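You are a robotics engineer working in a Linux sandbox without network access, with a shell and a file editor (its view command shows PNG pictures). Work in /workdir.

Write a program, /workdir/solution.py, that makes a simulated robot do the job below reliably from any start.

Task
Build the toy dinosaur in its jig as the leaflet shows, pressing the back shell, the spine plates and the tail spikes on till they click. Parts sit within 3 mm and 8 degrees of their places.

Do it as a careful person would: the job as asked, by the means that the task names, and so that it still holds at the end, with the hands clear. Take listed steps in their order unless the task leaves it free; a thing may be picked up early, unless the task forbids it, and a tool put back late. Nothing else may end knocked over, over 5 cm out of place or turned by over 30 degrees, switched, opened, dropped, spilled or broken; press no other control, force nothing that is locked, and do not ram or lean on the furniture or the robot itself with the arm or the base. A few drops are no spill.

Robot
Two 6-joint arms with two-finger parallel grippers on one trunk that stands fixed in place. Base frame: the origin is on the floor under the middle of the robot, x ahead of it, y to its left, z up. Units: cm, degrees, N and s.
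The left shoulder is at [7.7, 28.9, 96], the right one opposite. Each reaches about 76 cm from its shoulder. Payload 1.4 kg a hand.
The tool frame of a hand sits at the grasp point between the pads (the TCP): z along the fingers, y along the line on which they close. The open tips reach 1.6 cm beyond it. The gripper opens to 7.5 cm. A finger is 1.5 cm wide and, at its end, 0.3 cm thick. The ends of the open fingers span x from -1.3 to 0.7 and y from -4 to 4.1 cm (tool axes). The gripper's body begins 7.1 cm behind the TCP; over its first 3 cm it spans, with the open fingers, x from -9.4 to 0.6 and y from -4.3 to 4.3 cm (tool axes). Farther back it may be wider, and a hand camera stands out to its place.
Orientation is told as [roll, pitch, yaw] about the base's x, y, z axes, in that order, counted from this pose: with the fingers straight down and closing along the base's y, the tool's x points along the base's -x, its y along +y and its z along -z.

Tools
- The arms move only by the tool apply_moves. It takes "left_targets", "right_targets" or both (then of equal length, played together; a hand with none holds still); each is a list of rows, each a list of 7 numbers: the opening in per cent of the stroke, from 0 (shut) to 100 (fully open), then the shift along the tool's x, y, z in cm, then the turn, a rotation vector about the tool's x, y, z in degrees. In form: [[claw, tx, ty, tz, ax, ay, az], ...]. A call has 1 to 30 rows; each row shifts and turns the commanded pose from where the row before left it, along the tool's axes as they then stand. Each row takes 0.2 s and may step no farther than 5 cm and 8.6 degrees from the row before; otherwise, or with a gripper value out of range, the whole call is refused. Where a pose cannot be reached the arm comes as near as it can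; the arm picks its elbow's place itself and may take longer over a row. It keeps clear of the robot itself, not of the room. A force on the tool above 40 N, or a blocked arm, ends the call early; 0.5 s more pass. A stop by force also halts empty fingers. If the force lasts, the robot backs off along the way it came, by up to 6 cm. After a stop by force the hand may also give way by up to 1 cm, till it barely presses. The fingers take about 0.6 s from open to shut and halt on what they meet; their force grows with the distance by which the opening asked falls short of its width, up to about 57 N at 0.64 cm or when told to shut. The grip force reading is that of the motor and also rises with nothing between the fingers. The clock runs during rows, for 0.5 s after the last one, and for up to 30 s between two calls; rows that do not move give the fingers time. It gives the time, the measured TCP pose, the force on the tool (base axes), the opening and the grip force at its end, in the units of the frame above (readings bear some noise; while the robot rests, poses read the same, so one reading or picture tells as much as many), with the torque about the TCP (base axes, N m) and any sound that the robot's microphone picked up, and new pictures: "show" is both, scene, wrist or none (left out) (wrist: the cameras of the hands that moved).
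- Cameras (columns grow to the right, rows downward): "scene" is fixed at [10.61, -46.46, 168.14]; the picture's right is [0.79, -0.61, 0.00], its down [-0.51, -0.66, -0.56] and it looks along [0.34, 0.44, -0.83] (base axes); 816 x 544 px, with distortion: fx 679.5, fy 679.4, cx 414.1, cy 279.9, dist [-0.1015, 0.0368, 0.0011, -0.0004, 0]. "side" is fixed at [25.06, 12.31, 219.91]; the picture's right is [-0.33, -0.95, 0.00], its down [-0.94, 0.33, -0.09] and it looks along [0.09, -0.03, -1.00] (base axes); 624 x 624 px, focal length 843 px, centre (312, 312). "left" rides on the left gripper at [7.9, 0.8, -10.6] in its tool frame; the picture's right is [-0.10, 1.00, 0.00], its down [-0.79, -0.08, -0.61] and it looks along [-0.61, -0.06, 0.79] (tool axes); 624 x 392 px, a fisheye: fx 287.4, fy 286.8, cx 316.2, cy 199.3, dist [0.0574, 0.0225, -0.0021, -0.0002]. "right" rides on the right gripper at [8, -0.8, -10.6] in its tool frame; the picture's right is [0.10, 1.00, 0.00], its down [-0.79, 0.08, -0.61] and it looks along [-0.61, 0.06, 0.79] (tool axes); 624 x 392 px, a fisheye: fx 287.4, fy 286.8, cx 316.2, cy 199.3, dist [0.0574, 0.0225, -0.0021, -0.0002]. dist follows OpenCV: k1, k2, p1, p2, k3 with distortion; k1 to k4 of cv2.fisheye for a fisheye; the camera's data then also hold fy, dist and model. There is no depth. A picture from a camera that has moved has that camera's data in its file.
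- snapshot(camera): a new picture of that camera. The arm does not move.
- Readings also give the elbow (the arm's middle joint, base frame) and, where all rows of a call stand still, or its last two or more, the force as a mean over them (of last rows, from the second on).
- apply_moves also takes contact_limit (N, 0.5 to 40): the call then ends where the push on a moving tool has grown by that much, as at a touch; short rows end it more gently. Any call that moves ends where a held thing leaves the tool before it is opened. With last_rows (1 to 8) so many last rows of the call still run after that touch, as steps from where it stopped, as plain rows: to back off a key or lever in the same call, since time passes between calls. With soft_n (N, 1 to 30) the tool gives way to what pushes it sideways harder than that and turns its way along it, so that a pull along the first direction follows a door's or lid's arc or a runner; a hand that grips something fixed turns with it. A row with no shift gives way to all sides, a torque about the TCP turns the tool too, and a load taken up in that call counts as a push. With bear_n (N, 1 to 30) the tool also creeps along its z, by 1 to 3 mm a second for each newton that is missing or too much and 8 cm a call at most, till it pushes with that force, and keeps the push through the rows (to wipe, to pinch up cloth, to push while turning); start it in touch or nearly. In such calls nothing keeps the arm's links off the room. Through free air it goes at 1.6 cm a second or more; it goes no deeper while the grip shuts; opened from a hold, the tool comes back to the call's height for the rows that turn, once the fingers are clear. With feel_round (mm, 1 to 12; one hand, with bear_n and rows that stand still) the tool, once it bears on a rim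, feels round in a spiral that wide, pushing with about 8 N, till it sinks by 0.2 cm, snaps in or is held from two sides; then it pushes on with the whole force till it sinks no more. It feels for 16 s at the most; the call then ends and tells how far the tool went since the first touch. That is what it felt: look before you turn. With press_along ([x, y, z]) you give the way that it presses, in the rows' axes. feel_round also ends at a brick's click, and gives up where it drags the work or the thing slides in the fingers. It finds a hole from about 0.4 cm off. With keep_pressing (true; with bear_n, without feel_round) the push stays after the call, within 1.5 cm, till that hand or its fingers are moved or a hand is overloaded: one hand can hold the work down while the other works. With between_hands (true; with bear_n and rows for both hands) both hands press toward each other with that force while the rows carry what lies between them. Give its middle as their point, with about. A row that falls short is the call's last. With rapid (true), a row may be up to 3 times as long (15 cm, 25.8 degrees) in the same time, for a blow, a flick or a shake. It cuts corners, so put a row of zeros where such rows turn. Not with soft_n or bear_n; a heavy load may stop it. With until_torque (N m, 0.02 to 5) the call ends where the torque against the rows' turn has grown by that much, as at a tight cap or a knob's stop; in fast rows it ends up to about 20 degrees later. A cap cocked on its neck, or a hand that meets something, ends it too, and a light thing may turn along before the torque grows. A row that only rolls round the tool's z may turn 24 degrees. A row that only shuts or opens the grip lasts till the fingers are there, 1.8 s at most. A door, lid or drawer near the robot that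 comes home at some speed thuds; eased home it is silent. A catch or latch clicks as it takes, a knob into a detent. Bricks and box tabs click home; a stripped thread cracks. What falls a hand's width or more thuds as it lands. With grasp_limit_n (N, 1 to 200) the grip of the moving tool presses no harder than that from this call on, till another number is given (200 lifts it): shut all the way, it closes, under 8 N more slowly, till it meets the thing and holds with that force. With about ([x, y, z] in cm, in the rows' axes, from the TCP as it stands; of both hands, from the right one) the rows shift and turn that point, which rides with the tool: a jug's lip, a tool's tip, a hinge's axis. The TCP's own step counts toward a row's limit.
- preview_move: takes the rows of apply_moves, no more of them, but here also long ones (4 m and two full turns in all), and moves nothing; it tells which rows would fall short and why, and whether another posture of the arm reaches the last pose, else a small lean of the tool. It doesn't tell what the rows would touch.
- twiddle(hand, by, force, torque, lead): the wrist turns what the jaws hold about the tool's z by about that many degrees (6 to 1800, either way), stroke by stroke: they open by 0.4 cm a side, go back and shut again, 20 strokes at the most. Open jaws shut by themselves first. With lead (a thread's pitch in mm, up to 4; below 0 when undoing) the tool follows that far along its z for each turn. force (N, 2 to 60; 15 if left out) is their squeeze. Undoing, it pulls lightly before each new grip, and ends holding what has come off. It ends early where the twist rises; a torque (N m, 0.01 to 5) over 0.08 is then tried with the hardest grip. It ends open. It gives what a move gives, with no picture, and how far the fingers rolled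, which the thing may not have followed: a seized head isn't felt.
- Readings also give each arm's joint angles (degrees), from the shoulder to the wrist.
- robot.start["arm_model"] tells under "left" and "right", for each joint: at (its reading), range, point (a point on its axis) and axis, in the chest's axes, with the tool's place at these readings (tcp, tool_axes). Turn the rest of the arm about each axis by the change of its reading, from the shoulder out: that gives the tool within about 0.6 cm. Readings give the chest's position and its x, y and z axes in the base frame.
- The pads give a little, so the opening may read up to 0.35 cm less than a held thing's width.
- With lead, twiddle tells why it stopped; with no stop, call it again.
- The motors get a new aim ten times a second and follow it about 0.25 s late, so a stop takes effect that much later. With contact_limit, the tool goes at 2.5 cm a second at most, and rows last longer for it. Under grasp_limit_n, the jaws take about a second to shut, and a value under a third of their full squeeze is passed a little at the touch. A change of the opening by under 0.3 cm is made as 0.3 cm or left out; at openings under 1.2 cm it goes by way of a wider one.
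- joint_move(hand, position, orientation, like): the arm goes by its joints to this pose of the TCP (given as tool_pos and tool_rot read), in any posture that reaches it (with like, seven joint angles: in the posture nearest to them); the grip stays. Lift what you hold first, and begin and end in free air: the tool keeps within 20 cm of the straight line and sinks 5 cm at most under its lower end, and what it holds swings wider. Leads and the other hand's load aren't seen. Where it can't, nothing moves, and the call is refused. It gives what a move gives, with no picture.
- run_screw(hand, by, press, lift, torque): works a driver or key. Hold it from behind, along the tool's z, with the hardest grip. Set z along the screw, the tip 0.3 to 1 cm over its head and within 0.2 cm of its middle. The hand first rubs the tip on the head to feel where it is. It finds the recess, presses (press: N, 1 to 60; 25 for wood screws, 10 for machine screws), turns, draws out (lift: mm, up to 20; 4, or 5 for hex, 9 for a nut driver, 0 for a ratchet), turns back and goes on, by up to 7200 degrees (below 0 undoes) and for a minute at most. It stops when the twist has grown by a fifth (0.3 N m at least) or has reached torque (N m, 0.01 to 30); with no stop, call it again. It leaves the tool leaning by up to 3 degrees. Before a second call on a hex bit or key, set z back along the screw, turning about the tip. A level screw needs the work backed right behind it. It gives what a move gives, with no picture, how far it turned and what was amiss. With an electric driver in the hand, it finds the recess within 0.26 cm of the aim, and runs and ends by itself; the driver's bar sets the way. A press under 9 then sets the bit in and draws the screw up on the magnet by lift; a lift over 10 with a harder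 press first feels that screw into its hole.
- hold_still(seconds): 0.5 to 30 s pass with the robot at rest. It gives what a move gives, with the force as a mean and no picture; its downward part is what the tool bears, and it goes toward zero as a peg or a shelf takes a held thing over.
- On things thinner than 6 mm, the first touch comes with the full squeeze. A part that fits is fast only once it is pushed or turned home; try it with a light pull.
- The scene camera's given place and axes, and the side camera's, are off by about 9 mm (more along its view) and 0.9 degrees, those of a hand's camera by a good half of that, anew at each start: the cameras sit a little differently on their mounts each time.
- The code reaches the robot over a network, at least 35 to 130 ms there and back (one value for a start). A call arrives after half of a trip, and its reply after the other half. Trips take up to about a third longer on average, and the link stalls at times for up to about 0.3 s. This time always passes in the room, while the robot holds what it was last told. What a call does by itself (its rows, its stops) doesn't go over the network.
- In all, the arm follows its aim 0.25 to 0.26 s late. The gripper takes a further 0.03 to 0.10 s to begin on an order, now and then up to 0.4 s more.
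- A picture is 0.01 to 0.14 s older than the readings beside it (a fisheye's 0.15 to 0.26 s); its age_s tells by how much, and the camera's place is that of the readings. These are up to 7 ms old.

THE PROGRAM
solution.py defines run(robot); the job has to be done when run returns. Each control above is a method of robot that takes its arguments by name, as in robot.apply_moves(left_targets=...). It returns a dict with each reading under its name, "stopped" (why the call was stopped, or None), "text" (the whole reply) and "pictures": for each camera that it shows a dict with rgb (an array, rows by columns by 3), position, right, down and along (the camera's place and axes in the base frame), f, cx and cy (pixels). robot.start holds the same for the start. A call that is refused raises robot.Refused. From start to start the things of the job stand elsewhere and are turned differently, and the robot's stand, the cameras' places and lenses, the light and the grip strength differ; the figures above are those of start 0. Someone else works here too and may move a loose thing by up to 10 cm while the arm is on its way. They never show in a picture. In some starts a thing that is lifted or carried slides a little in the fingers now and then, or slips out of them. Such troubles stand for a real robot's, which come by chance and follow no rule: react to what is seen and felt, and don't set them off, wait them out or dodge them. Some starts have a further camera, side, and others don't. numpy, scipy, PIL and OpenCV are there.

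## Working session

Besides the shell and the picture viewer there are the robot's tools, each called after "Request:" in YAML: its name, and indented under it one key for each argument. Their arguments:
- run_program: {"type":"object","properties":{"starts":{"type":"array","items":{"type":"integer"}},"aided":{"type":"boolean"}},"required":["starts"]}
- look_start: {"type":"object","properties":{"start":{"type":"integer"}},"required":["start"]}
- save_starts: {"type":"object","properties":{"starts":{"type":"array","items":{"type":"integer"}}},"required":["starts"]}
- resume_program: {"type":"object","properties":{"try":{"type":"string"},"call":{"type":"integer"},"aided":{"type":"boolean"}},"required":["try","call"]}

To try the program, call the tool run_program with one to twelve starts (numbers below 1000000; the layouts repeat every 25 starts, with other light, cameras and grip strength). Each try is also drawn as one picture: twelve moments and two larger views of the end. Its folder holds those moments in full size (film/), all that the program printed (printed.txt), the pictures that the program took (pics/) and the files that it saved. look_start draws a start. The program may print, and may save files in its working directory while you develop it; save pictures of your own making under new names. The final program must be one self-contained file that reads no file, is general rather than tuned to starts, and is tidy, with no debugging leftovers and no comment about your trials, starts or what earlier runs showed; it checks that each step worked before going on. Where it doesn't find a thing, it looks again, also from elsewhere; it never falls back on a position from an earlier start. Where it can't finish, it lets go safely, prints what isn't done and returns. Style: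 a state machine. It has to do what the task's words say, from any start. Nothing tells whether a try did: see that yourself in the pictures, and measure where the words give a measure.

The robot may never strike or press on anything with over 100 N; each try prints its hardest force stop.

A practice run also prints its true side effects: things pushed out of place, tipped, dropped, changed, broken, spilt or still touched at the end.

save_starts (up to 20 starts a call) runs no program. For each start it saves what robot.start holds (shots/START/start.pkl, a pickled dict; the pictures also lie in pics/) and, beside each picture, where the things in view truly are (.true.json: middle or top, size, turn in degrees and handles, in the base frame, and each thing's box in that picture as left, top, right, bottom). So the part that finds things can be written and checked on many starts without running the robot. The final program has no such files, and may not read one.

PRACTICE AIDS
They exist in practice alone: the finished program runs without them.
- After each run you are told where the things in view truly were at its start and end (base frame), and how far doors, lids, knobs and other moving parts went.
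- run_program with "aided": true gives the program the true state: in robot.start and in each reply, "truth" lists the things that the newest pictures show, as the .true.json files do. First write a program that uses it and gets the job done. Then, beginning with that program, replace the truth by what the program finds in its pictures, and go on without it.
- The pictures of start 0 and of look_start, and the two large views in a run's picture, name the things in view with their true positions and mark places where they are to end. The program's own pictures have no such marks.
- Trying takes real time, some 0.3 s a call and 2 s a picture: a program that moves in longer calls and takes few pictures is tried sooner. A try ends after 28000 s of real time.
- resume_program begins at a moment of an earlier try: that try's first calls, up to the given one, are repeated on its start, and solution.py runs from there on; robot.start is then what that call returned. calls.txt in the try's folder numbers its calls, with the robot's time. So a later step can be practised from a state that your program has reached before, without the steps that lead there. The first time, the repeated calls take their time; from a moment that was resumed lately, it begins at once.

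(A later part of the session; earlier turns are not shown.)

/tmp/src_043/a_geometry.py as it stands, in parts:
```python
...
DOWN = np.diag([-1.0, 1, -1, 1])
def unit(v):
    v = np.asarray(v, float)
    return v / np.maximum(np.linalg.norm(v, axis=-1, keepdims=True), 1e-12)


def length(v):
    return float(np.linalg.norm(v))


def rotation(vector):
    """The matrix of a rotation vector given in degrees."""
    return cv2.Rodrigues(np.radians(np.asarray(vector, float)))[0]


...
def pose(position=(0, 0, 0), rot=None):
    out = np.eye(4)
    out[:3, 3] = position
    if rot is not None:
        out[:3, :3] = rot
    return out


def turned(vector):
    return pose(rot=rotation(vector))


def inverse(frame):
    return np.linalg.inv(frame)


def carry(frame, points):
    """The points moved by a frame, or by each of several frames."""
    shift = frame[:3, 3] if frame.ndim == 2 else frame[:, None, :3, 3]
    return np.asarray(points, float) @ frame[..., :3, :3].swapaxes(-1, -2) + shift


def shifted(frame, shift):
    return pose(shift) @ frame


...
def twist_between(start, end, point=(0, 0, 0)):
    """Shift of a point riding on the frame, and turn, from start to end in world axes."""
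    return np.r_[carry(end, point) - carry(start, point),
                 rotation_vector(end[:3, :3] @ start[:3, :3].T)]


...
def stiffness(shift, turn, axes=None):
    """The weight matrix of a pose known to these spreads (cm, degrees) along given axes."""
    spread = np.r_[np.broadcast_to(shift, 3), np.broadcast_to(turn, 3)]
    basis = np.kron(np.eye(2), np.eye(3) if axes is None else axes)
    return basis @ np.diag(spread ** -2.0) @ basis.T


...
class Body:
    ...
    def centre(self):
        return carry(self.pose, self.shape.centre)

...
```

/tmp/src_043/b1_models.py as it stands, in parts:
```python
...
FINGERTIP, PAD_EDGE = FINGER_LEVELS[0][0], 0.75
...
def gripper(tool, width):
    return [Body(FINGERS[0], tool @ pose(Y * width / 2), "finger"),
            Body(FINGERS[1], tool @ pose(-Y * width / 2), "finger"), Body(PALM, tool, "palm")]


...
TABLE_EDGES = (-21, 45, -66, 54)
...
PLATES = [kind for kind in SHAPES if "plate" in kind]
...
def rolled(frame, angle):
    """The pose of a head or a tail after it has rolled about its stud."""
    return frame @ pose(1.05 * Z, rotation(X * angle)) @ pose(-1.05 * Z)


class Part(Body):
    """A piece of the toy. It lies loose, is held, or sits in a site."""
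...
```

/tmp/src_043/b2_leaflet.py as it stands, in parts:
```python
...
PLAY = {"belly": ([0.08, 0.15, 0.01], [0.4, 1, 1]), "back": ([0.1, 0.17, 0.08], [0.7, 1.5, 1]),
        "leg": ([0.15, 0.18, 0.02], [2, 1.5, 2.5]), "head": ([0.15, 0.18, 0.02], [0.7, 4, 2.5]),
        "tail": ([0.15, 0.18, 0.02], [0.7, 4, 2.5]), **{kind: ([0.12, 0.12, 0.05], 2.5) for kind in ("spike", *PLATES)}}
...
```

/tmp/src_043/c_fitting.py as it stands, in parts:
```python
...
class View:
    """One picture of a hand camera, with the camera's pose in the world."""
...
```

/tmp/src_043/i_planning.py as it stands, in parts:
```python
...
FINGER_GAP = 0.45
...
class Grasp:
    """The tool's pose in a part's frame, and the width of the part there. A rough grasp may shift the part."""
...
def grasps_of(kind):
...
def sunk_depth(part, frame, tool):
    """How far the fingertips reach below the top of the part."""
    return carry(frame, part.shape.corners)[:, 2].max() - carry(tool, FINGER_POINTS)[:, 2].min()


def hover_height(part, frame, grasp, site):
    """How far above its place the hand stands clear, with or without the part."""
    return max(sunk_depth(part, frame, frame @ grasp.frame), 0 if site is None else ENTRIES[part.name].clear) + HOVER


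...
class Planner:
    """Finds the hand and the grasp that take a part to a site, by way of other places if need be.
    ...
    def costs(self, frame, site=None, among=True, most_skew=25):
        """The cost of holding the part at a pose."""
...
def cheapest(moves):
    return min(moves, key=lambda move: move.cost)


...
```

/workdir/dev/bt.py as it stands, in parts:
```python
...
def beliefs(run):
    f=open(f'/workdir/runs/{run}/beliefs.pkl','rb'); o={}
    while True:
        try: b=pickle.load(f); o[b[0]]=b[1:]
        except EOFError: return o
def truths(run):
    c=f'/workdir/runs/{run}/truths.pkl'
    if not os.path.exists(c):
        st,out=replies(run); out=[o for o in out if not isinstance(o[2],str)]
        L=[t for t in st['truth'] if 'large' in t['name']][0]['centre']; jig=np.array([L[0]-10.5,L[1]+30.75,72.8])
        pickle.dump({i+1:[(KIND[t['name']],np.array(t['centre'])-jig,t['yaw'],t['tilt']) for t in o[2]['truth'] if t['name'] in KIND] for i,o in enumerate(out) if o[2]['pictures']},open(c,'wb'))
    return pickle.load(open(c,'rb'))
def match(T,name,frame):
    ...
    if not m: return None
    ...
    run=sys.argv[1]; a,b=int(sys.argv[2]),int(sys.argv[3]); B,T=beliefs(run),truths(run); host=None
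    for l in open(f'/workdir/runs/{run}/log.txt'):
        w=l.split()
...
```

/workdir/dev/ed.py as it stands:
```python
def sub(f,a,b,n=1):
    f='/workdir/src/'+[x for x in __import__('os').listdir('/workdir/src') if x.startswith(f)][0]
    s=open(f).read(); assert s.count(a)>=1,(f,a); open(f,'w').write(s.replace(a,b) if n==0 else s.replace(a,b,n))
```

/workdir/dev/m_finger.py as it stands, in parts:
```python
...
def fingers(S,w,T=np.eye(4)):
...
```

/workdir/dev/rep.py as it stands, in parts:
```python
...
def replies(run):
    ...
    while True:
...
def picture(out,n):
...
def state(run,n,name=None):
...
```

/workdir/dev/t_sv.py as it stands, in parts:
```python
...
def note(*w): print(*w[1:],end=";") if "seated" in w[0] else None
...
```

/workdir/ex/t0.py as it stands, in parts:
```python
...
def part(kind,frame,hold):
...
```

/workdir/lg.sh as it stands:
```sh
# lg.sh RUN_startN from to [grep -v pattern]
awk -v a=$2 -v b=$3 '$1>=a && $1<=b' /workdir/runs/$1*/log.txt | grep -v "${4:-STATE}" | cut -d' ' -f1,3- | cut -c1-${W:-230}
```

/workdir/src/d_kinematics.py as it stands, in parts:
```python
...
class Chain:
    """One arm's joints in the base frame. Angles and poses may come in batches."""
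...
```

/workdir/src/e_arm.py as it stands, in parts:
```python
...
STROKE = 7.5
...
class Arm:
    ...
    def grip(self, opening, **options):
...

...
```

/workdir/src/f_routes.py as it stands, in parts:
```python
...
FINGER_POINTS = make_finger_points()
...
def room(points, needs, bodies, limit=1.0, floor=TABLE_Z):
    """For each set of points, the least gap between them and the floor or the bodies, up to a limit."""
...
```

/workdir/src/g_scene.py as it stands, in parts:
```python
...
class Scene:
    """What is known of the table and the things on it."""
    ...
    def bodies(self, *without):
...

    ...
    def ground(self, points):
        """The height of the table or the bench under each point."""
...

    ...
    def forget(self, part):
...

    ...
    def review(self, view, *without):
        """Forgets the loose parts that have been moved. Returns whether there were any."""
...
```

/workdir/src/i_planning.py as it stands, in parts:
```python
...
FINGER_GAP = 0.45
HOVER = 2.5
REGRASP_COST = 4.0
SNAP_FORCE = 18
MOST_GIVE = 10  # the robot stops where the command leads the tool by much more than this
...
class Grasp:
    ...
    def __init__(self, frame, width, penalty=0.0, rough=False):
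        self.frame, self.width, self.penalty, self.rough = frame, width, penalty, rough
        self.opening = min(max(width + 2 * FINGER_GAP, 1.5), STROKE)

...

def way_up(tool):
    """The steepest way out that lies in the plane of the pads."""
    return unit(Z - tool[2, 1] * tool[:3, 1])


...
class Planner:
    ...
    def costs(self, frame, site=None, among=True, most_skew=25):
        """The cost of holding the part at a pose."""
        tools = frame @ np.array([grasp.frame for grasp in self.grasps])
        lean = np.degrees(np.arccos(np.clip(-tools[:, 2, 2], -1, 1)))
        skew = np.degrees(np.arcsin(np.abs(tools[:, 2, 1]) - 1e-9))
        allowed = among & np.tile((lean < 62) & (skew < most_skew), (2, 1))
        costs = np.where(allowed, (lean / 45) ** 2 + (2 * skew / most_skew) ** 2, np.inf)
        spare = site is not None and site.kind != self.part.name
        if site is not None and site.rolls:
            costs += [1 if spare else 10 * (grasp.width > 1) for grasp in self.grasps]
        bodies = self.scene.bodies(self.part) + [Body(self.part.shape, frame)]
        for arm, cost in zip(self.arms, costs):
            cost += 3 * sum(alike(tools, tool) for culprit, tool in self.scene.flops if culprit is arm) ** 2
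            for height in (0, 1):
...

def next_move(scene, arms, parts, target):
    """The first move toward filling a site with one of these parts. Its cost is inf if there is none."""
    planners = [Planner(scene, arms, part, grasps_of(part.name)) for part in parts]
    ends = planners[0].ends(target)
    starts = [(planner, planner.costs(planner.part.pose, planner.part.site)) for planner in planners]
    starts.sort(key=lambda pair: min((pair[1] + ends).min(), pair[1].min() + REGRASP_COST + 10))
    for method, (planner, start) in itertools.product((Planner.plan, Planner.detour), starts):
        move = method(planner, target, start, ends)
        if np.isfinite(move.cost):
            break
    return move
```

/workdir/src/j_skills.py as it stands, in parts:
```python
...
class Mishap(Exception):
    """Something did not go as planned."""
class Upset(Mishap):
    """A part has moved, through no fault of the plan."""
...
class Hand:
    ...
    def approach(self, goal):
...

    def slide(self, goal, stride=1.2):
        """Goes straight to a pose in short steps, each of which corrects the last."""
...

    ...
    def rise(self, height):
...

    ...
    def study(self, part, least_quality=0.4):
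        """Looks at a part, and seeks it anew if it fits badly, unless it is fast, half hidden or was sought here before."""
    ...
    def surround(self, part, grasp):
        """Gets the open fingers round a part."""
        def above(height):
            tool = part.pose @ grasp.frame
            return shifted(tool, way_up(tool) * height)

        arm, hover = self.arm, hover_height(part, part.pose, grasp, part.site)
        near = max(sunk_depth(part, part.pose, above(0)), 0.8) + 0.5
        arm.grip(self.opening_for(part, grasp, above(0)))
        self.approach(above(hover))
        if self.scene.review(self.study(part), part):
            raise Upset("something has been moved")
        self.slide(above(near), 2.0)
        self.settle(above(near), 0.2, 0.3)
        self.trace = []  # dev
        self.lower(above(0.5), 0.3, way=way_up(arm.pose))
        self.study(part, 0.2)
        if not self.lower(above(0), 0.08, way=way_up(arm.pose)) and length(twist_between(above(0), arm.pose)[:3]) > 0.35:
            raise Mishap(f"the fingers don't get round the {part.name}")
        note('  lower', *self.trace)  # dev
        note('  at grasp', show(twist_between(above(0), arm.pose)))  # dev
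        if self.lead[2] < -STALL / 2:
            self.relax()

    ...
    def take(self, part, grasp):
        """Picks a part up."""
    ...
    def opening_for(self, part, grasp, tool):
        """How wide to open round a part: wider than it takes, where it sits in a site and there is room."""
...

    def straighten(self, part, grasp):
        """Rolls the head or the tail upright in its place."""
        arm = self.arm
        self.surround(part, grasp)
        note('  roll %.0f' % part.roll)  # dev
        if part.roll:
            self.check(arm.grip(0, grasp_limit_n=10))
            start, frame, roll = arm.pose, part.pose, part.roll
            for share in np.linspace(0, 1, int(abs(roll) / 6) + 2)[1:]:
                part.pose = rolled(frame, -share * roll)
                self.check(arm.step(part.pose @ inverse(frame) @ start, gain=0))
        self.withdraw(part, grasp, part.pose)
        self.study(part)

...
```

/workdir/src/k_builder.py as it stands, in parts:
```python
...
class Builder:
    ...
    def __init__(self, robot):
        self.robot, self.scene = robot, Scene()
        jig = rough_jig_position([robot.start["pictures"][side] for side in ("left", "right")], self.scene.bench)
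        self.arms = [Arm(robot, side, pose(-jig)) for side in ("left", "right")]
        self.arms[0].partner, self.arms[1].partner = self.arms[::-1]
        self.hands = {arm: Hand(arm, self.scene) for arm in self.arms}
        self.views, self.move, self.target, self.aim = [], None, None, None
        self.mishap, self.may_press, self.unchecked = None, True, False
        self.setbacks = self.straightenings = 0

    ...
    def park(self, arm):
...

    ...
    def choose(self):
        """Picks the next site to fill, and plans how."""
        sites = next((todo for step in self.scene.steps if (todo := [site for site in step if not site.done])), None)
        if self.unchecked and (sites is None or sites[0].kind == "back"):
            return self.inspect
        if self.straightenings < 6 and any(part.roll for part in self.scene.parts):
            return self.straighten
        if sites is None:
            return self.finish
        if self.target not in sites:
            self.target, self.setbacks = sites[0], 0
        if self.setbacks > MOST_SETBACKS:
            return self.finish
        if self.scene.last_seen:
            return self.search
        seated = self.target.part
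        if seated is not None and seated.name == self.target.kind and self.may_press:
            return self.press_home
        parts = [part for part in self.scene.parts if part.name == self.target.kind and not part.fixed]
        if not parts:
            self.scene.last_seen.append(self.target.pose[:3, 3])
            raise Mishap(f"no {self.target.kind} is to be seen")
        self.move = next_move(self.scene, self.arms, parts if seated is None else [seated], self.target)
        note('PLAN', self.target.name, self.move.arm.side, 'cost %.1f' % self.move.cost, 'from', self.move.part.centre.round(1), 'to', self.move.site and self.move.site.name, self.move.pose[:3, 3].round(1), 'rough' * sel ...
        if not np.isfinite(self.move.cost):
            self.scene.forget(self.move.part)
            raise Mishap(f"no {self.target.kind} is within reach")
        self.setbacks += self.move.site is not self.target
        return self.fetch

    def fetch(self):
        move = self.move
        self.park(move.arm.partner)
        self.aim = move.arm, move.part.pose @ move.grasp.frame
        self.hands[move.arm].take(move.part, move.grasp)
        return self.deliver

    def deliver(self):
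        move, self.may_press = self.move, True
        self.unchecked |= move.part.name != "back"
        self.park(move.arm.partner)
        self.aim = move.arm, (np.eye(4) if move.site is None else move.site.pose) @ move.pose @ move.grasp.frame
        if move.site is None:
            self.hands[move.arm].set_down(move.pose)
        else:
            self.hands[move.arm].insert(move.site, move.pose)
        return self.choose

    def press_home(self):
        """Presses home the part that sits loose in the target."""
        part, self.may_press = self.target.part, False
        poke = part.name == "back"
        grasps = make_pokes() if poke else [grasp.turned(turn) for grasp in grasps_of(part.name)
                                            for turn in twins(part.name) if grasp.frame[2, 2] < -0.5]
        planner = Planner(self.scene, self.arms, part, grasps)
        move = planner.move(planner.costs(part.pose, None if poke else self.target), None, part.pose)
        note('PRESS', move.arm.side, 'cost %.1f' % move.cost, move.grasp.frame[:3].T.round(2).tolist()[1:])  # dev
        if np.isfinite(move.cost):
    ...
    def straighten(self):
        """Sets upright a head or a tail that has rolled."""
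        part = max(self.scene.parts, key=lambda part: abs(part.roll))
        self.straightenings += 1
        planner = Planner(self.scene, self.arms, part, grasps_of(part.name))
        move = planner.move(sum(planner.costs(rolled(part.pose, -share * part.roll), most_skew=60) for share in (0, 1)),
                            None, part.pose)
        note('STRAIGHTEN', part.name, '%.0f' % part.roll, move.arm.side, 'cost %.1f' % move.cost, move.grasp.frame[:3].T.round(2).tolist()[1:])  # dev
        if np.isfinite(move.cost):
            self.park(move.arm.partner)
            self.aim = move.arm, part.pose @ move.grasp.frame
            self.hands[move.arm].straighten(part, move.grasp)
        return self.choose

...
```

```bash
cd /workdir/dev && cat > e1.py <<'E'
from ed import sub
sub('j','''        """Gets the open fingers round a part."""
        def above(height):
            tool = part.pose @ grasp.frame
            return shifted(tool, way_up(tool) * height)

        arm, hover = self.arm, hover_height(part, part.pose, grasp, part.site)
        near = max(sunk_depth(part, part.pose, above(0)), 0.8) + 0.5
        arm.grip(self.opening_for(part, grasp, above(0)))
        self.approach(above(hover))
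        if self.scene.review(self.study(part), part):
            raise Upset("something has been moved")
        self.slide(above(near), 2.0)
''','''        """Gets the open fingers round a part. A rough grasp follows it where it shifts, but not where it turns."""
        def above(height):
            tool = part.pose @ grasp.frame
            if grasp.rough:
                tool = shifted(planned, twist_between(planned, tool, FINGERTIP * Z)[:3])
            return shifted(tool, way_up(tool) * height)

        def check_room():
            change = twist_between(planned, above(0))
            if length(change[:3]) > 0.8 or length(change[3:]) > 5:
                planner = Planner(self.scene, [arm], part, [Grasp(inverse(part.pose) @ above(0), grasp.width)])
                if np.isinf(planner.costs(part.pose, part.site, most_skew=90)).all():
                    raise Upset(f"the {part.name} lies otherwise than it seemed")

        arm, planned, hover = self.arm, part.pose @ grasp.frame, hover_height(part, part.pose, grasp, part.site)
        near = max(sunk_depth(part, part.pose, planned), 0.8) + 0.5
        arm.grip(self.opening_for(part, grasp, planned))
        self.approach(above(hover))
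        if self.scene.review(self.study(part), part):
            raise Upset("something has been moved")
        check_room()
        self.slide(above(near), 2.0)
''')
sub('j','''        self.study(part, 0.2)
''','''        self.study(part, 0.2)
        check_room()
''')
sub('i','np.tile((lean < 62) & (skew < most_skew), (2, 1))','np.tile((lean < 62) & (skew < most_skew), (len(self.arms), 1))')
sub('i','self.opening = min(max(width + 2 * FINGER_GAP, 1.5), STROKE)','self.opening = np.clip(width + 2 * FINGER_GAP, 1.5, STROKE) if width else 0')
sub('i','''def way_up(tool):''','''def shoves(part, way):
    """The poses in which the shut fingers stand behind a lying part, to shove it along a level direction."""
    skin, found = carry(part.pose, part.shape.skin), []
    tips = np.vstack([FINGER_POINTS, FINGER_POINTS * [1, -1, 1]])
    behind = part.centre + way * (((skin - part.centre) @ way).min() - 0.35)
    for yaw, pitch in itertools.product(range(0, 360, 30), range(-40, 41, 10)):
        tool = turned(Z * yaw) @ turned(Y * pitch) @ DOWN
        points = carry(tool, tips)
        low = points[points[:, 2] < points[:, 2].min() + np.ptp(skin[:, 2])]
        front = low.mean(0) + way * ((low - low.mean(0)) @ way).max()
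        shift = np.r_[(behind - front)[:2], skin[:, 2].min() + 0.2 - points[:, 2].min()]
        found.append(Grasp(inverse(part.pose) @ shifted(tool, shift), 0, rough=True))
    return found


def way_up(tool):''')
sub('i','''def next_move(''','''def best_shove(scene, arms, part):
    """The move that shoves a lying part to where it has more room, or is nearer to the jig."""
    skin, moves = carry(part.pose, part.shape.skin), []
    others = [body for body in scene.bodies(part) if body.name != "mat"]
    for angle in range(0, 360, 30):
        way = rotation(Z * angle) @ X
        track = skin + 0.1 * Z + way * np.linspace(0, SHOVE, 5)[:, None, None]
        gaps, goal = room(track, np.zeros(1), others, 3.0, -np.inf), shifted(part.pose, way * SHOVE)
        planner = Planner(scene, arms, part, shoves(part, way))
        level = np.ptp(scene.ground(part.centre + way * np.linspace(0, SHOVE + 1, 5)[:, None])) == 0
        start = planner.costs(part.pose, among=level and gaps.min() > min(gaps[0], 0) - 0.1)
        gain = 3 * gaps[-1] - 2 * way @ unit(part.centre)
        moves.append(planner.move(start + planner.costs(goal, among=np.isfinite(start)), None, goal, -gain))
    return cheapest(moves)


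def next_move(''')
sub('i','HOVER = 2.5\n','HOVER = 2.5\nSHOVE = 3.0\n')
sub('j','''    def straighten(self, part, grasp):
        """Rolls the head or the tail upright in its place."""''','''    def shove(self, part, grasp, shift):
        """Pushes a lying part along the ground with the shut fingers."""
        self.surround(part, grasp)
        self.slide(shifted(self.arm.pose, shift), 0.6)
        self.rise(hover_height(part, part.pose, grasp, None))
        part.pose = shifted(part.pose, shift)
        self.scene.forget(part)

    def straighten(self, part, grasp, share):
        """Rolls the head or the tail back in its place, by a share of the way to upright."""''')
sub('j','''            start, frame, roll = arm.pose, part.pose, part.roll
            for share in np.linspace(0, 1, int(abs(roll) / 6) + 2)[1:]:
                part.pose = rolled(frame, -share * roll)
''','''            start, frame, roll = arm.pose, part.pose, share * part.roll
            for angle in np.linspace(0, -roll, int(abs(roll) / 6) + 2)[1:]:
                part.pose = rolled(frame, angle)
''')
sub('k','''        planner = Planner(self.scene, self.arms, part, grasps_of(part.name))
        move = planner.move(sum(planner.costs(rolled(part.pose, -share * part.roll), most_skew=60) for share in (0, 1)),
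                            None, part.pose)
''','''        planner = Planner(self.scene, self.arms, part, grasps_of(part.name))
        start = planner.costs(part.pose, most_skew=60)
        for share in (1, 0.66, 0.5, 0.33):
            end = planner.costs(rolled(part.pose, -share * part.roll), None, np.isfinite(start), 60)
            move = planner.move(start + end, None, part.pose)
            if np.isfinite(move.cost):
                break
''')
sub('k','self.hands[move.arm].straighten(part, move.grasp)','self.hands[move.arm].straighten(part, move.grasp, share)')
sub('k',"note('STRAIGHTEN', part.name, '%.0f' % part.roll,","note('STRAIGHTEN', part.name, '%.0f' % part.roll, share,")
sub('k','''        if not np.isfinite(self.move.cost):
            self.scene.forget(self.move.part)
            raise Mishap(f"no {self.target.kind} is within reach")
        self.setbacks += self.move.site is not self.target
        return self.fetch

    def fetch(self):
        move = self.move
        self.park(move.arm.partner)
        self.aim = move.arm, move.part.pose @ move.grasp.frame
        self.hands[move.arm].take(move.part, move.grasp)
        return self.deliver
''','''        self.setbacks += self.move.site is not self.target
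        if self.move.part.site is None and (np.isinf(self.move.cost) or self.failed_picks > 2):
            return self.shove
        if np.isinf(self.move.cost):
            self.scene.forget(self.move.part)
            raise Mishap(f"no {self.target.kind} is within reach")
        return self.fetch

    def shove(self):
        """Pushes a part that can't be picked up to another spot."""
        part, self.failed_picks = self.move.part, 0
        move = best_shove(self.scene, self.arms, part)
        note('SHOVE', part.name, move.arm.side, 'cost %.1f' % move.cost, (move.pose - part.pose)[:3, 3].round(1), (part.pose @ move.grasp.frame)[:3, 1:].T.round(2).tolist())  # dev
        if np.isfinite(move.cost):
            self.park(move.arm.partner)
            self.aim = move.arm, part.pose @ move.grasp.frame
            self.hands[move.arm].shove(part, move.grasp, (move.pose - part.pose)[:3, 3])
        else:
            self.scene.forget(part)
        return self.choose

    def fetch(self):
        move = self.move
        self.park(move.arm.partner)
        self.aim = move.arm, move.part.pose @ move.grasp.frame
        self.failed_picks += 1
        self.hands[move.arm].take(move.part, move.grasp)
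        self.failed_picks = 0
        return self.deliver
''')
sub('k','self.setbacks = self.straightenings = 0','self.setbacks = self.straightenings = self.failed_picks = 0')
E
python3 e1.py; grep -n "def twist_between" -A6 ../src/a_geometry.py; grep -n "def rolled" -A5 ../src/*.py; cat > t_sh.py <<'E'
from rep import *
for a in sys.argv[1:]:
    run,n=a.split(':'); b=state(run,int(n),'choose'); sc=b.scene; sc.flops=[]
    for arm in b.arms: arm.chain=arm.calibration.chain=Chain(replies(run)[0],arm.side)
    for p in [p for p in sc.parts if p.name==b.target.kind and not p.fixed and p.site is None]:
        t=time.time(); m=best_shove(sc,b.arms,p)
        print(a,p.name,p.centre.round(1),'axis',p.pose[:3,2].round(2),'%.0fs'%(time.time()-t),m.arm.side,'cost %.1f'%m.cost,(m.pose-p.pose)[:3,3].round(1),(p.pose@m.grasp.frame)[:3,1:].T.round(2).tolist(),flush=True)
E
python3 t_sh.py 043_start82:2247 043_start82:2202 043_start82:1803; grep -n "within reach" ../runs/04[12]*/log.txt | head -3
```

```text
79:def twist_between(start, end, point=(0, 0, 0)):
80-    """Shift of a point riding on the frame, and turn, from start to end in world axes."""
81-    return np.r_[carry(end, point) - carry(start, point),
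82-                 rotation_vector(end[:3, :3] @ start[:3, :3].T)]
83-
84-
85-def levelled(frame):
../src/b1_models.py:212:def rolled(frame, angle):
../src/b1_models.py-213-    """The pose of a head or a tail after it has rolled about its stud."""
../src/b1_models.py-214-    return frame @ pose(1.05 * Z, rotation(X * angle)) @ pose(-1.05 * Z)
../src/b1_models.py-215-
../src/b1_models.py-216-
../src/b1_models.py-217-class Part(Body):
043_start82:2247 spike [ -3.9 -35.6   0.6] axis [-0.39 -0.89 -0.26] 1s right cost -0.5 [0. 3. 0.] [[-1.0, 0.0, 0.0], [0.0, 0.0, -1.0], [-3.9, -38.71, 1.83]]
043_start82:2202 spike [ -4.2 -35.9   0.9] axis [-0.45 -0.86 -0.24] 1s right cost -2.7 [0. 3. 0.] [[1.0, -0.0, 0.0], [0.0, -0.0, -1.0], [-4.19, -38.43, 2.14]]
../runs/041_start65/log.txt:443:1386 1533s MISHAP no large plate is within reach
../runs/041_start65/log.txt:504:1524 1720s MISHAP no large plate is within reach
../runs/041_start65/log.txt:514:1536 1738s MISHAP no large plate is within reach
```

```bash
cd /workdir/dev && cat > e1.py <<'E'
from ed import sub
sub('i','''        level = np.ptp(scene.ground(part.centre + way * np.linspace(0, SHOVE + 1, 5)[:, None])) == 0
        start = planner.costs(part.pose, among=level and gaps.min() > min(gaps[0], 0) - 0.1)
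''','''        path = part.centre + way * np.linspace(0, SHOVE + 1, 5)[:, None]
        on_table = (path[-1, :2] - 3 > TABLE_EDGES[::2]).all() and (path[-1, :2] + 3 < TABLE_EDGES[1::2]).all()
        free = on_table and np.ptp(scene.ground(path)) == 0 and gaps.min() > min(gaps[0], 0) - 0.1
        start = planner.costs(part.pose, among=free)
''')
sub('g','''            return seat, stiffness(*PLAY[part.name])
''','''            shifts, turns = PLAY[part.name]
            return seat, stiffness(shifts + 0.003 * abs(part.roll) * Z, turns + 0.03 * abs(part.roll) * X)
''')
sub('g','''for angle in (0, -15, 15, -32, 32) if angle != part.roll]''','''for angle in ROLLS if angle != part.roll]''')
sub('g','''            if k < favoured or part.site is None or max(found[0] for found in fits) < 0.85:
''','''            far = abs(part.roll) > 40
            if k < favoured or part.site is None or max(found[0] for found in fits) < (0.5 if far else 0.85):
''')
sub('g','''                bias = (0.08 if part.site is None else 0.03 + 4 / (contour + 10)) * (k < favoured)
''','''                bias = (0.08 if part.site is None else 0.03 + 4 / (contour + 10)) if k < favoured else -0.12 * far
''')
sub('g','''ROUND_ABOUT = np.array([0 * X, -X, Y, X, -Y])
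''','''ROUND_ABOUT = np.array([0 * X, -X, Y, X, -Y])
ROLLS = (0, -15, 15, -32, 32, -55, 55, -85, 85, -130, 130, 180)
''')
E
python3 e1.py; cat t_rl.py; grep -n "TABLE_EDGES =" ../src/*.py; cd ..; W=150 bash lg.sh 043_start80 1370 1460 | head -30
```

```text
# t_rl.py : quality of head/tail fits from rolled starts vs true tilt
from bt import *
def rolled(frame,a): return frame@pose(Z*1.05,rotation(X*a))@pose(-Z*1.05)
def roll(p): return rotation_vector((inverse(p.site.ideal)@p.pose)[:3,:3])[0]
for spec in sys.argv[1:]:
    run,a,z,step=spec.split(':'); st,out=replies(run); out=[o for o in out if not isinstance(o[2],str)]; B,T=beliefs(run),truths(run)
    ns=[n for n in sorted(B) if int(a)<=n<=int(z)][::int(step)]
    for n in ns:
        b=state(run,n+40); side,tool,parts=B[n]; arm=[x for x in b.arms if x.side==side][0]; r=out[n-1][2]
        v=View(picture(out,n),tool@arm.mount,arm.balance); v.riders=gripper(inverse(arm.mount),r[side+'_width'])
        bodies=b.scene.bench+[Part(q[0],q[1]) for q in parts if q[0] not in('head','tail')]
        for p in b.scene.parts:
            if p.name in('head','tail') and p.site is not None and v.faces(p,26) and any(q[0]==p.name and q[4] for q in parts):
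                m=match(T[n],p.name,p.site.ideal); res=[]
                if m is None: continue
                for ang,sl in((0,0),(0,-.2),(0,.2),(-15,0),(15,0),(-32,0),(32,0)):
                    p.pose=shifted(rolled(p.site.ideal,ang),Y*sl); p.prior=(rolled(p.site.ideal,ang),stiffness([0.15,0.18,0.01 if ang==0 else .05],[0.7,4,2.5]))
                    o=fit([(v,p)],[p],bodies,(6,4)); res.append((support(o),roll(p),sum(len(x)*x.spacing for x in o)))
                u=max(res[:3]); k=max(res[3:])
                print(run[-2:],n,p.name[0],'d%.0f'%length(v.eye-p.centre),'true',m[3],'px%.0f'%u[2],'un %.2f %.0f'%u[:2],'ro %.2f %.0f'%k[:2],'<<<' if k[0]>u[0]+.02 else '')
../src/b1_models.py:175:TABLE_EDGES = (-21, 45, -66, 54)
1370  look#1370 0.63 [-2.1 0.1 0.7|-0.2 0.2 0.1] | small plate 0.80 [0.1 0.2 -0.2|0.5 -0.0 -0.9]
1371   lower -1,-13,153 19,-10,142 31,-5,118 -7,-7,35 -4,-7,38 13,-3,43 -7,5,-28 -26,6,32 -32,5,-13
1371   at grasp [-3.2 0.5 -1.3|0.2 0.7 0.3]
1373   width 0.38 of 0.5 force 58.0
1374  look#1374 0.64 [-0.5 -0.1 0.2|0.0 0.0 -0.1] | small plate 0.72 [-0.1 0.1 0.2|-0.4 1.6 0.6]
1374   grasp [-0.5 -0.2 -1.7|-1.4 0.8 0.8] glimpse [-0.2 0.0 0.4|-0.3 0.4 0.1]
1382  look#1382 0.75 [0.5 -1.3 -0.3|-0.1 -0.1 0.0] | tail 0.39 [2.4 -5.3 -0.3|1.1 7.8 5.4] | belly 0.63 [-0.2 -0.9 -0.1|0.3 0.1 -1.0]
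1382   held 0.67 [-0.2 -0.0 -0.2|0.9 -1.5 0.5] w 0.38
1390  look#1390 0.80 [-0.1 -0.8 0.5|-0.1 -0.1 0.0] | tail 0.24 [0.0 0.0 0.0|0.0 0.0 0.0] | belly 0.58 [-0.3 -0.3 0.0|-0.1 0.3 0.1]
1395   enter -20,-31,14 -7,-21,-1 > [1.7 -0.6 6.4|-0.1 -0.2 -0.1] -32 HIGH
1399  look#1399 0.77 [0.0 -0.5 -0.7|-0.1 0.0 -0.0] | tail 0.34 [0.0 0.0 0.0|0.0 0.0 0.0] | belly 0.58 [-0.3 0.5 -0.0|0.2 0.3 0.4]
1399   held 0.68 [-0.3 0.0 -0.1|0.2 -0.9 0.2] w 0.38
1405  look#1405 0.80 [-0.2 -0.5 0.5|-0.0 -0.0 0.0] | tail 0.23 [0.0 0.0 0.0|0.0 0.0 0.0] | belly 0.57 [0.2 -0.5 0.0|-0.2 -0.5 -0.2]
1420   enter -3,-2,8 -4,-2,2 > [1.6 0.4 3.4|0.1 -0.4 -0.0] -46 b27 b27 [2.2 0.3 2.7|0.1 -0.5 -0.1] 5.3
1422  look#1422 0.80 [-0.1 -0.7 0.4|-0.0 0.1 0.0] | tail 0.24 [0.0 0.0 0.0|0.0 0.0 0.0] | belly 0.54 [0.6 0.6 -0.0|-0.0 0.5 0.5]
1422   seat [2.4 0.3 3.7|0.3 -0.7 -0.0] axes [-0.1  1.   0. ]
1425  look#1425 0.82 [-0.1 -0.2 -0.4|-0.0 0.0 0.0] | tail 0.25 [0.0 0.0 0.0|0.0 0.0 0.0] | belly 0.62 [-0.0 0.5 0.0|-0.1 -0.1 0.1]
1425   lifted? 0.25 0.20 [2.5 -10.2 12.2|3.4 12.5 0.7]
1427  look#1427 0.70 [-0.0 -0.3 -0.8|-0.0 0.0 -0.0] | tail 0.35 [0.6 1.5 -0.0|-0.9 -4.0 -1.6] | belly 0.57 [-0.1 -0.0 -0.0|0.0 0.2 0.0]
1429  look#1429 0.69 [0.0 -0.9 -0.3|-0.2 -0.1 0.0]
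1430  look#1430 0.86 [-0.0 -0.2 0.0|0.0 0.0 -0.0]
1431   EXAMINE 2 0.74 [-0.0 -0.1 0.0|0.6 -0.0 -0.1] [0.74 0.73 0.73 0.75 0.73 0.74 0.74 0.74 0.73]
1436  look#1436 0.82 [-0.0 -0.0 0.7|-0.1 -0.1 -0.0] | tail 0.20 [0.0 0.0 0.0|0.0 0.0 0.0] | belly 0.61 [-0.2 0.2 -0.0|0.4 -0.0 0.3]
1451   enter -4,-4,6 -7,-6,-6 > [-1.5 -0.4 4.2|-0.5 0.4 0.1] -43 b38 b38 [-1.5 -0.7 3.8|-0.5 0.3 0.0] 6.2
1453  look#1453 0.82 [-0.1 -0.7 -0.0|-0.1 -0.0 0.0] | tail 0.24 [0.0 0.0 0.0|0.0 0.0 0.0] | belly 0.61 [0.2 -0.1 0.0|-0.2 -0.2 -0.1]
1453   seat [-1.2 -0.8 4.5|-0.4 0.2 0.1] axes [-0.1  1.   0. ]
1456  look#1456 0.81 [-0.0 -0.2 -0.2|-0.0 0.0 -0.0] | tail 0.26 [0.0 0.0 0.0|0.0 0.0 0.0] | belly 0.59 [-0.0 0.5 0.0|0.3 -0.1 0.1]
1456   lifted? 0.26 0.15 [1.3 0.8 17.0|3.0 -3.7 -0.7]
1458  look#1458 0.73 [-0.2 -0.1 -0.4|-0.0 0.1 0.0] | tail 0.40 [-0.1 -0.6 0.0|0.7 -5.2 -0.7] | belly 0.62 [0.1 -0.3 0.0|-0.5 0.3 -0.3]
1458   held 0.70 [-0.0 0.0 0.0|0.2 -0.4 0.2] w 0.38
```

```bash
cd /workdir/dev && cat > t_tr.py <<'E'
# t_tr.py RUN:a:z : replay Scene.track of head/tail on the looks that tracked them; prints believed roll vs true tilt
from bt import *
for spec in sys.argv[1:]:
    run,a,z=spec.split(':'); st,out=replies(run); out=[o for o in out if not isinstance(o[2],str)]; B,T=beliefs(run),truths(run)
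    looks={int(l.split()[0]):l for l in open(f'/workdir/runs/{run}/log.txt') if ' look#' in l}
    keep={}; o=[]; t=time.time(); cnt=0
    b=state(run,int(z)); sc=b.scene
    for n in [n for n in sorted(B) if int(a)<=n<=int(z) and n in looks]:
        side,tool,parts=B[n]; arm=[x for x in b.arms if x.side==side][0]; r=out[n-1][2]
        for p in sc.parts:
            if p.name in('head','tail') and p.site is not None and '| '+p.name in looks[n] and any(q[0]==p.name and q[4] for q in parts):
                v=View(picture(out,n),tool@arm.mount,arm.balance); v.riders=gripper(inverse(arm.mount),r[side+'_width'])
                bodies=sc.bench+[Part(q[0],q[1]) for q in parts if q[0] not in('head','tail') and (q[2] or q[0]!='spike' and not(q[0] in PLATES and abs(q[1][1,3])>7 and q[1][2,3]>4))]+[p]
                m=match(T[n],p.name,p.site.ideal); p.pose=before=keep.get(p.name,p.site.ideal)
                allp=sc.parts; sc.parts=[p]; sc.track(p,v,bodies); sc.parts=allp; cnt+=1
                if p.quality<0.35: p.pose=before
                keep[p.name]=p.pose
                if m is not None and (abs(p.roll)>10 or m[3]>10): o.append('%d%s:%d/%.0f(%.2f)'%(n,p.name[0],m[3],p.roll,p.quality))
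    print(run,cnt,'looks %.0fs'%(time.time()-t),*o,flush=True)
E
(python3 t_tr.py 043_start80:1360:1600 043_start79:600:2400 043_start83:600:2400 > /tmp/o1 &  python3 t_tr.py 043_start77:600:2400 043_start74:500:2000 043_start84:500:2000 > /tmp/o2; wait); cat /tmp/o1 /tmp/o2 | cut -c1-900
```

```text
043_start80 31 looks 9s 1382t:88/89(0.69) 1390t:88/86(0.37) 1399t:88/88(0.56) 1405t:88/86(0.35) 1422t:87/86(0.48) 1425t:87/88(0.72) 1427t:87/87(0.76) 1436t:87/86(0.71) 1453t:89/88(0.41) 1456t:89/89(0.73) 1458t:89/89(0.77) 1463t:89/91(0.75) 1475t:90/92(0.63) 1478t:90/91(0.71) 1480t:90/90(0.77) 1485t:90/92(0.70) 1500t:90/93(0.66) 1502t:90/90(0.74) 1504t:90/90(0.76) 1516t:90/92(0.71) 1530t:90/93(0.62) 1533t:90/90(0.78) 1535t:90/90(0.79) 1542t:90/91(0.71) 1553t:90/92(0.64) 1557t:90/90(0.75) 1562t:90/92(0.76) 1576t:91/93(0.63) 1579t:91/90(0.76) 1581t:91/90(0.76) 1591t:91/91(0.63)
043_start79 38 looks 8s 703h:0/-31(0.63)
043_start83 78 looks 15s 1669t:0/28(0.69)
043_start77 37 looks 9s 1233h:1/-14(0.60)
043_start74 53 looks 14s
043_start84 43 looks 8s 1129h:0/10(0.57)
```

```bash
cd /workdir/dev && grep -h "STRAIGHTEN" ../runs/043*/log.txt | cut -c1-70; cat > t_st.py <<'E'
from rep import *
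run='043_start80'; b=state(run,1370,'fetch'); st=replies(run)[0]
for arm in b.arms: arm.chain=arm.calibration.chain=Chain(st,arm.side); arm.held=None
b.scene.flops=[]
for name in ('tail','head'):
  part=[p for p in b.scene.parts if p.name==name][0]
  for roll in (90,-90,60,-60,130,180):
    part.pose=rolled(part.site.ideal,roll-1e-3); o=[]
    for _ in range(4):
        if not part.roll: break
        planner=Planner(b.scene,b.arms,part,grasps_of(part.name)); start=planner.costs(part.pose,most_skew=60)
        for share in (1,0.66,0.5,0.33):
            m=planner.move(start+planner.costs(rolled(part.pose,-share*part.roll),None,np.isfinite(start),60),None,part.pose)
            if np.isfinite(m.cost): break
        o.append('%.0f x%.2f c%.1f'%(part.roll,share,m.cost))
        if np.isinf(m.cost): break
        part.pose=rolled(part.pose,-share*part.roll)
    print(name,*o,sep=' | ')
  part.pose=part.site.ideal
E
python3 t_st.py
```

```text
1164 1353s STRAIGHTEN head -8 left cost 0.3 [[0.0, -1.0, 0.0], [-0.26,
1130 1228s STRAIGHTEN head 14 left cost 0.3 [[0.0, 1.0, 0.0], [0.0, 0.
435 460s STRAIGHTEN head 22 left cost 2.4 [[0.0, 1.0, 0.0], [-0.26, 0.
tail | 90 x0.33 cinf
tail | -90 x0.33 cinf
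tail | 60 x1.00 c6.0
tail | -60 x0.33 cinf
tail | 130 x0.33 cinf
tail | 180 x0.33 cinf
head | 90 x0.33 cinf
head | -90 x0.33 cinf
head | 60 x0.33 cinf
head | -60 x0.33 cinf
head | 130 x0.33 cinf
head | 180 x0.33 c9.2 | 121 x0.33 cinf
```

```bash
cd /workdir/dev && sed -i 's/planner=Planner(b.scene,b.arms,part,grasps_of(part.name));/planner=Planner(b.scene,b.arms,part,[g.turned(rolled(np.eye(4),-a)) for a in np.arange(0,abs(part.roll)+1,30)*np.sign(part.roll) for g in grasps_of(part.name)]);/' t_st.py && python3 t_st.py
```

```text
tail | 90 x0.66 c6.3 | 31 x1.00 c1.7
tail | -90 x0.66 c6.8 | -31 x1.00 c2.2
tail | 60 x1.00 c6.0
tail | -60 x1.00 c8.0
tail | 130 x0.33 c4.0 | 87 x0.66 c5.8 | 30 x1.00 c1.6
tail | 180 x0.33 c7.8 | 121 x0.33 c3.6 | 81 x0.66 c4.7 | 27 x1.00 c1.4
head | 90 x0.33 cinf
head | -90 x0.50 c10.9 | -45 x1.00 c3.9
head | 60 x1.00 c16.7
head | -60 x0.66 c2.8 | -20 x1.00 c0.7
head | 130 x0.50 c10.4 | 65 x1.00 c17.4
head | 180 x0.33 c7.7 | 121 x0.50 c11.0 | 60 x1.00 c16.7
```

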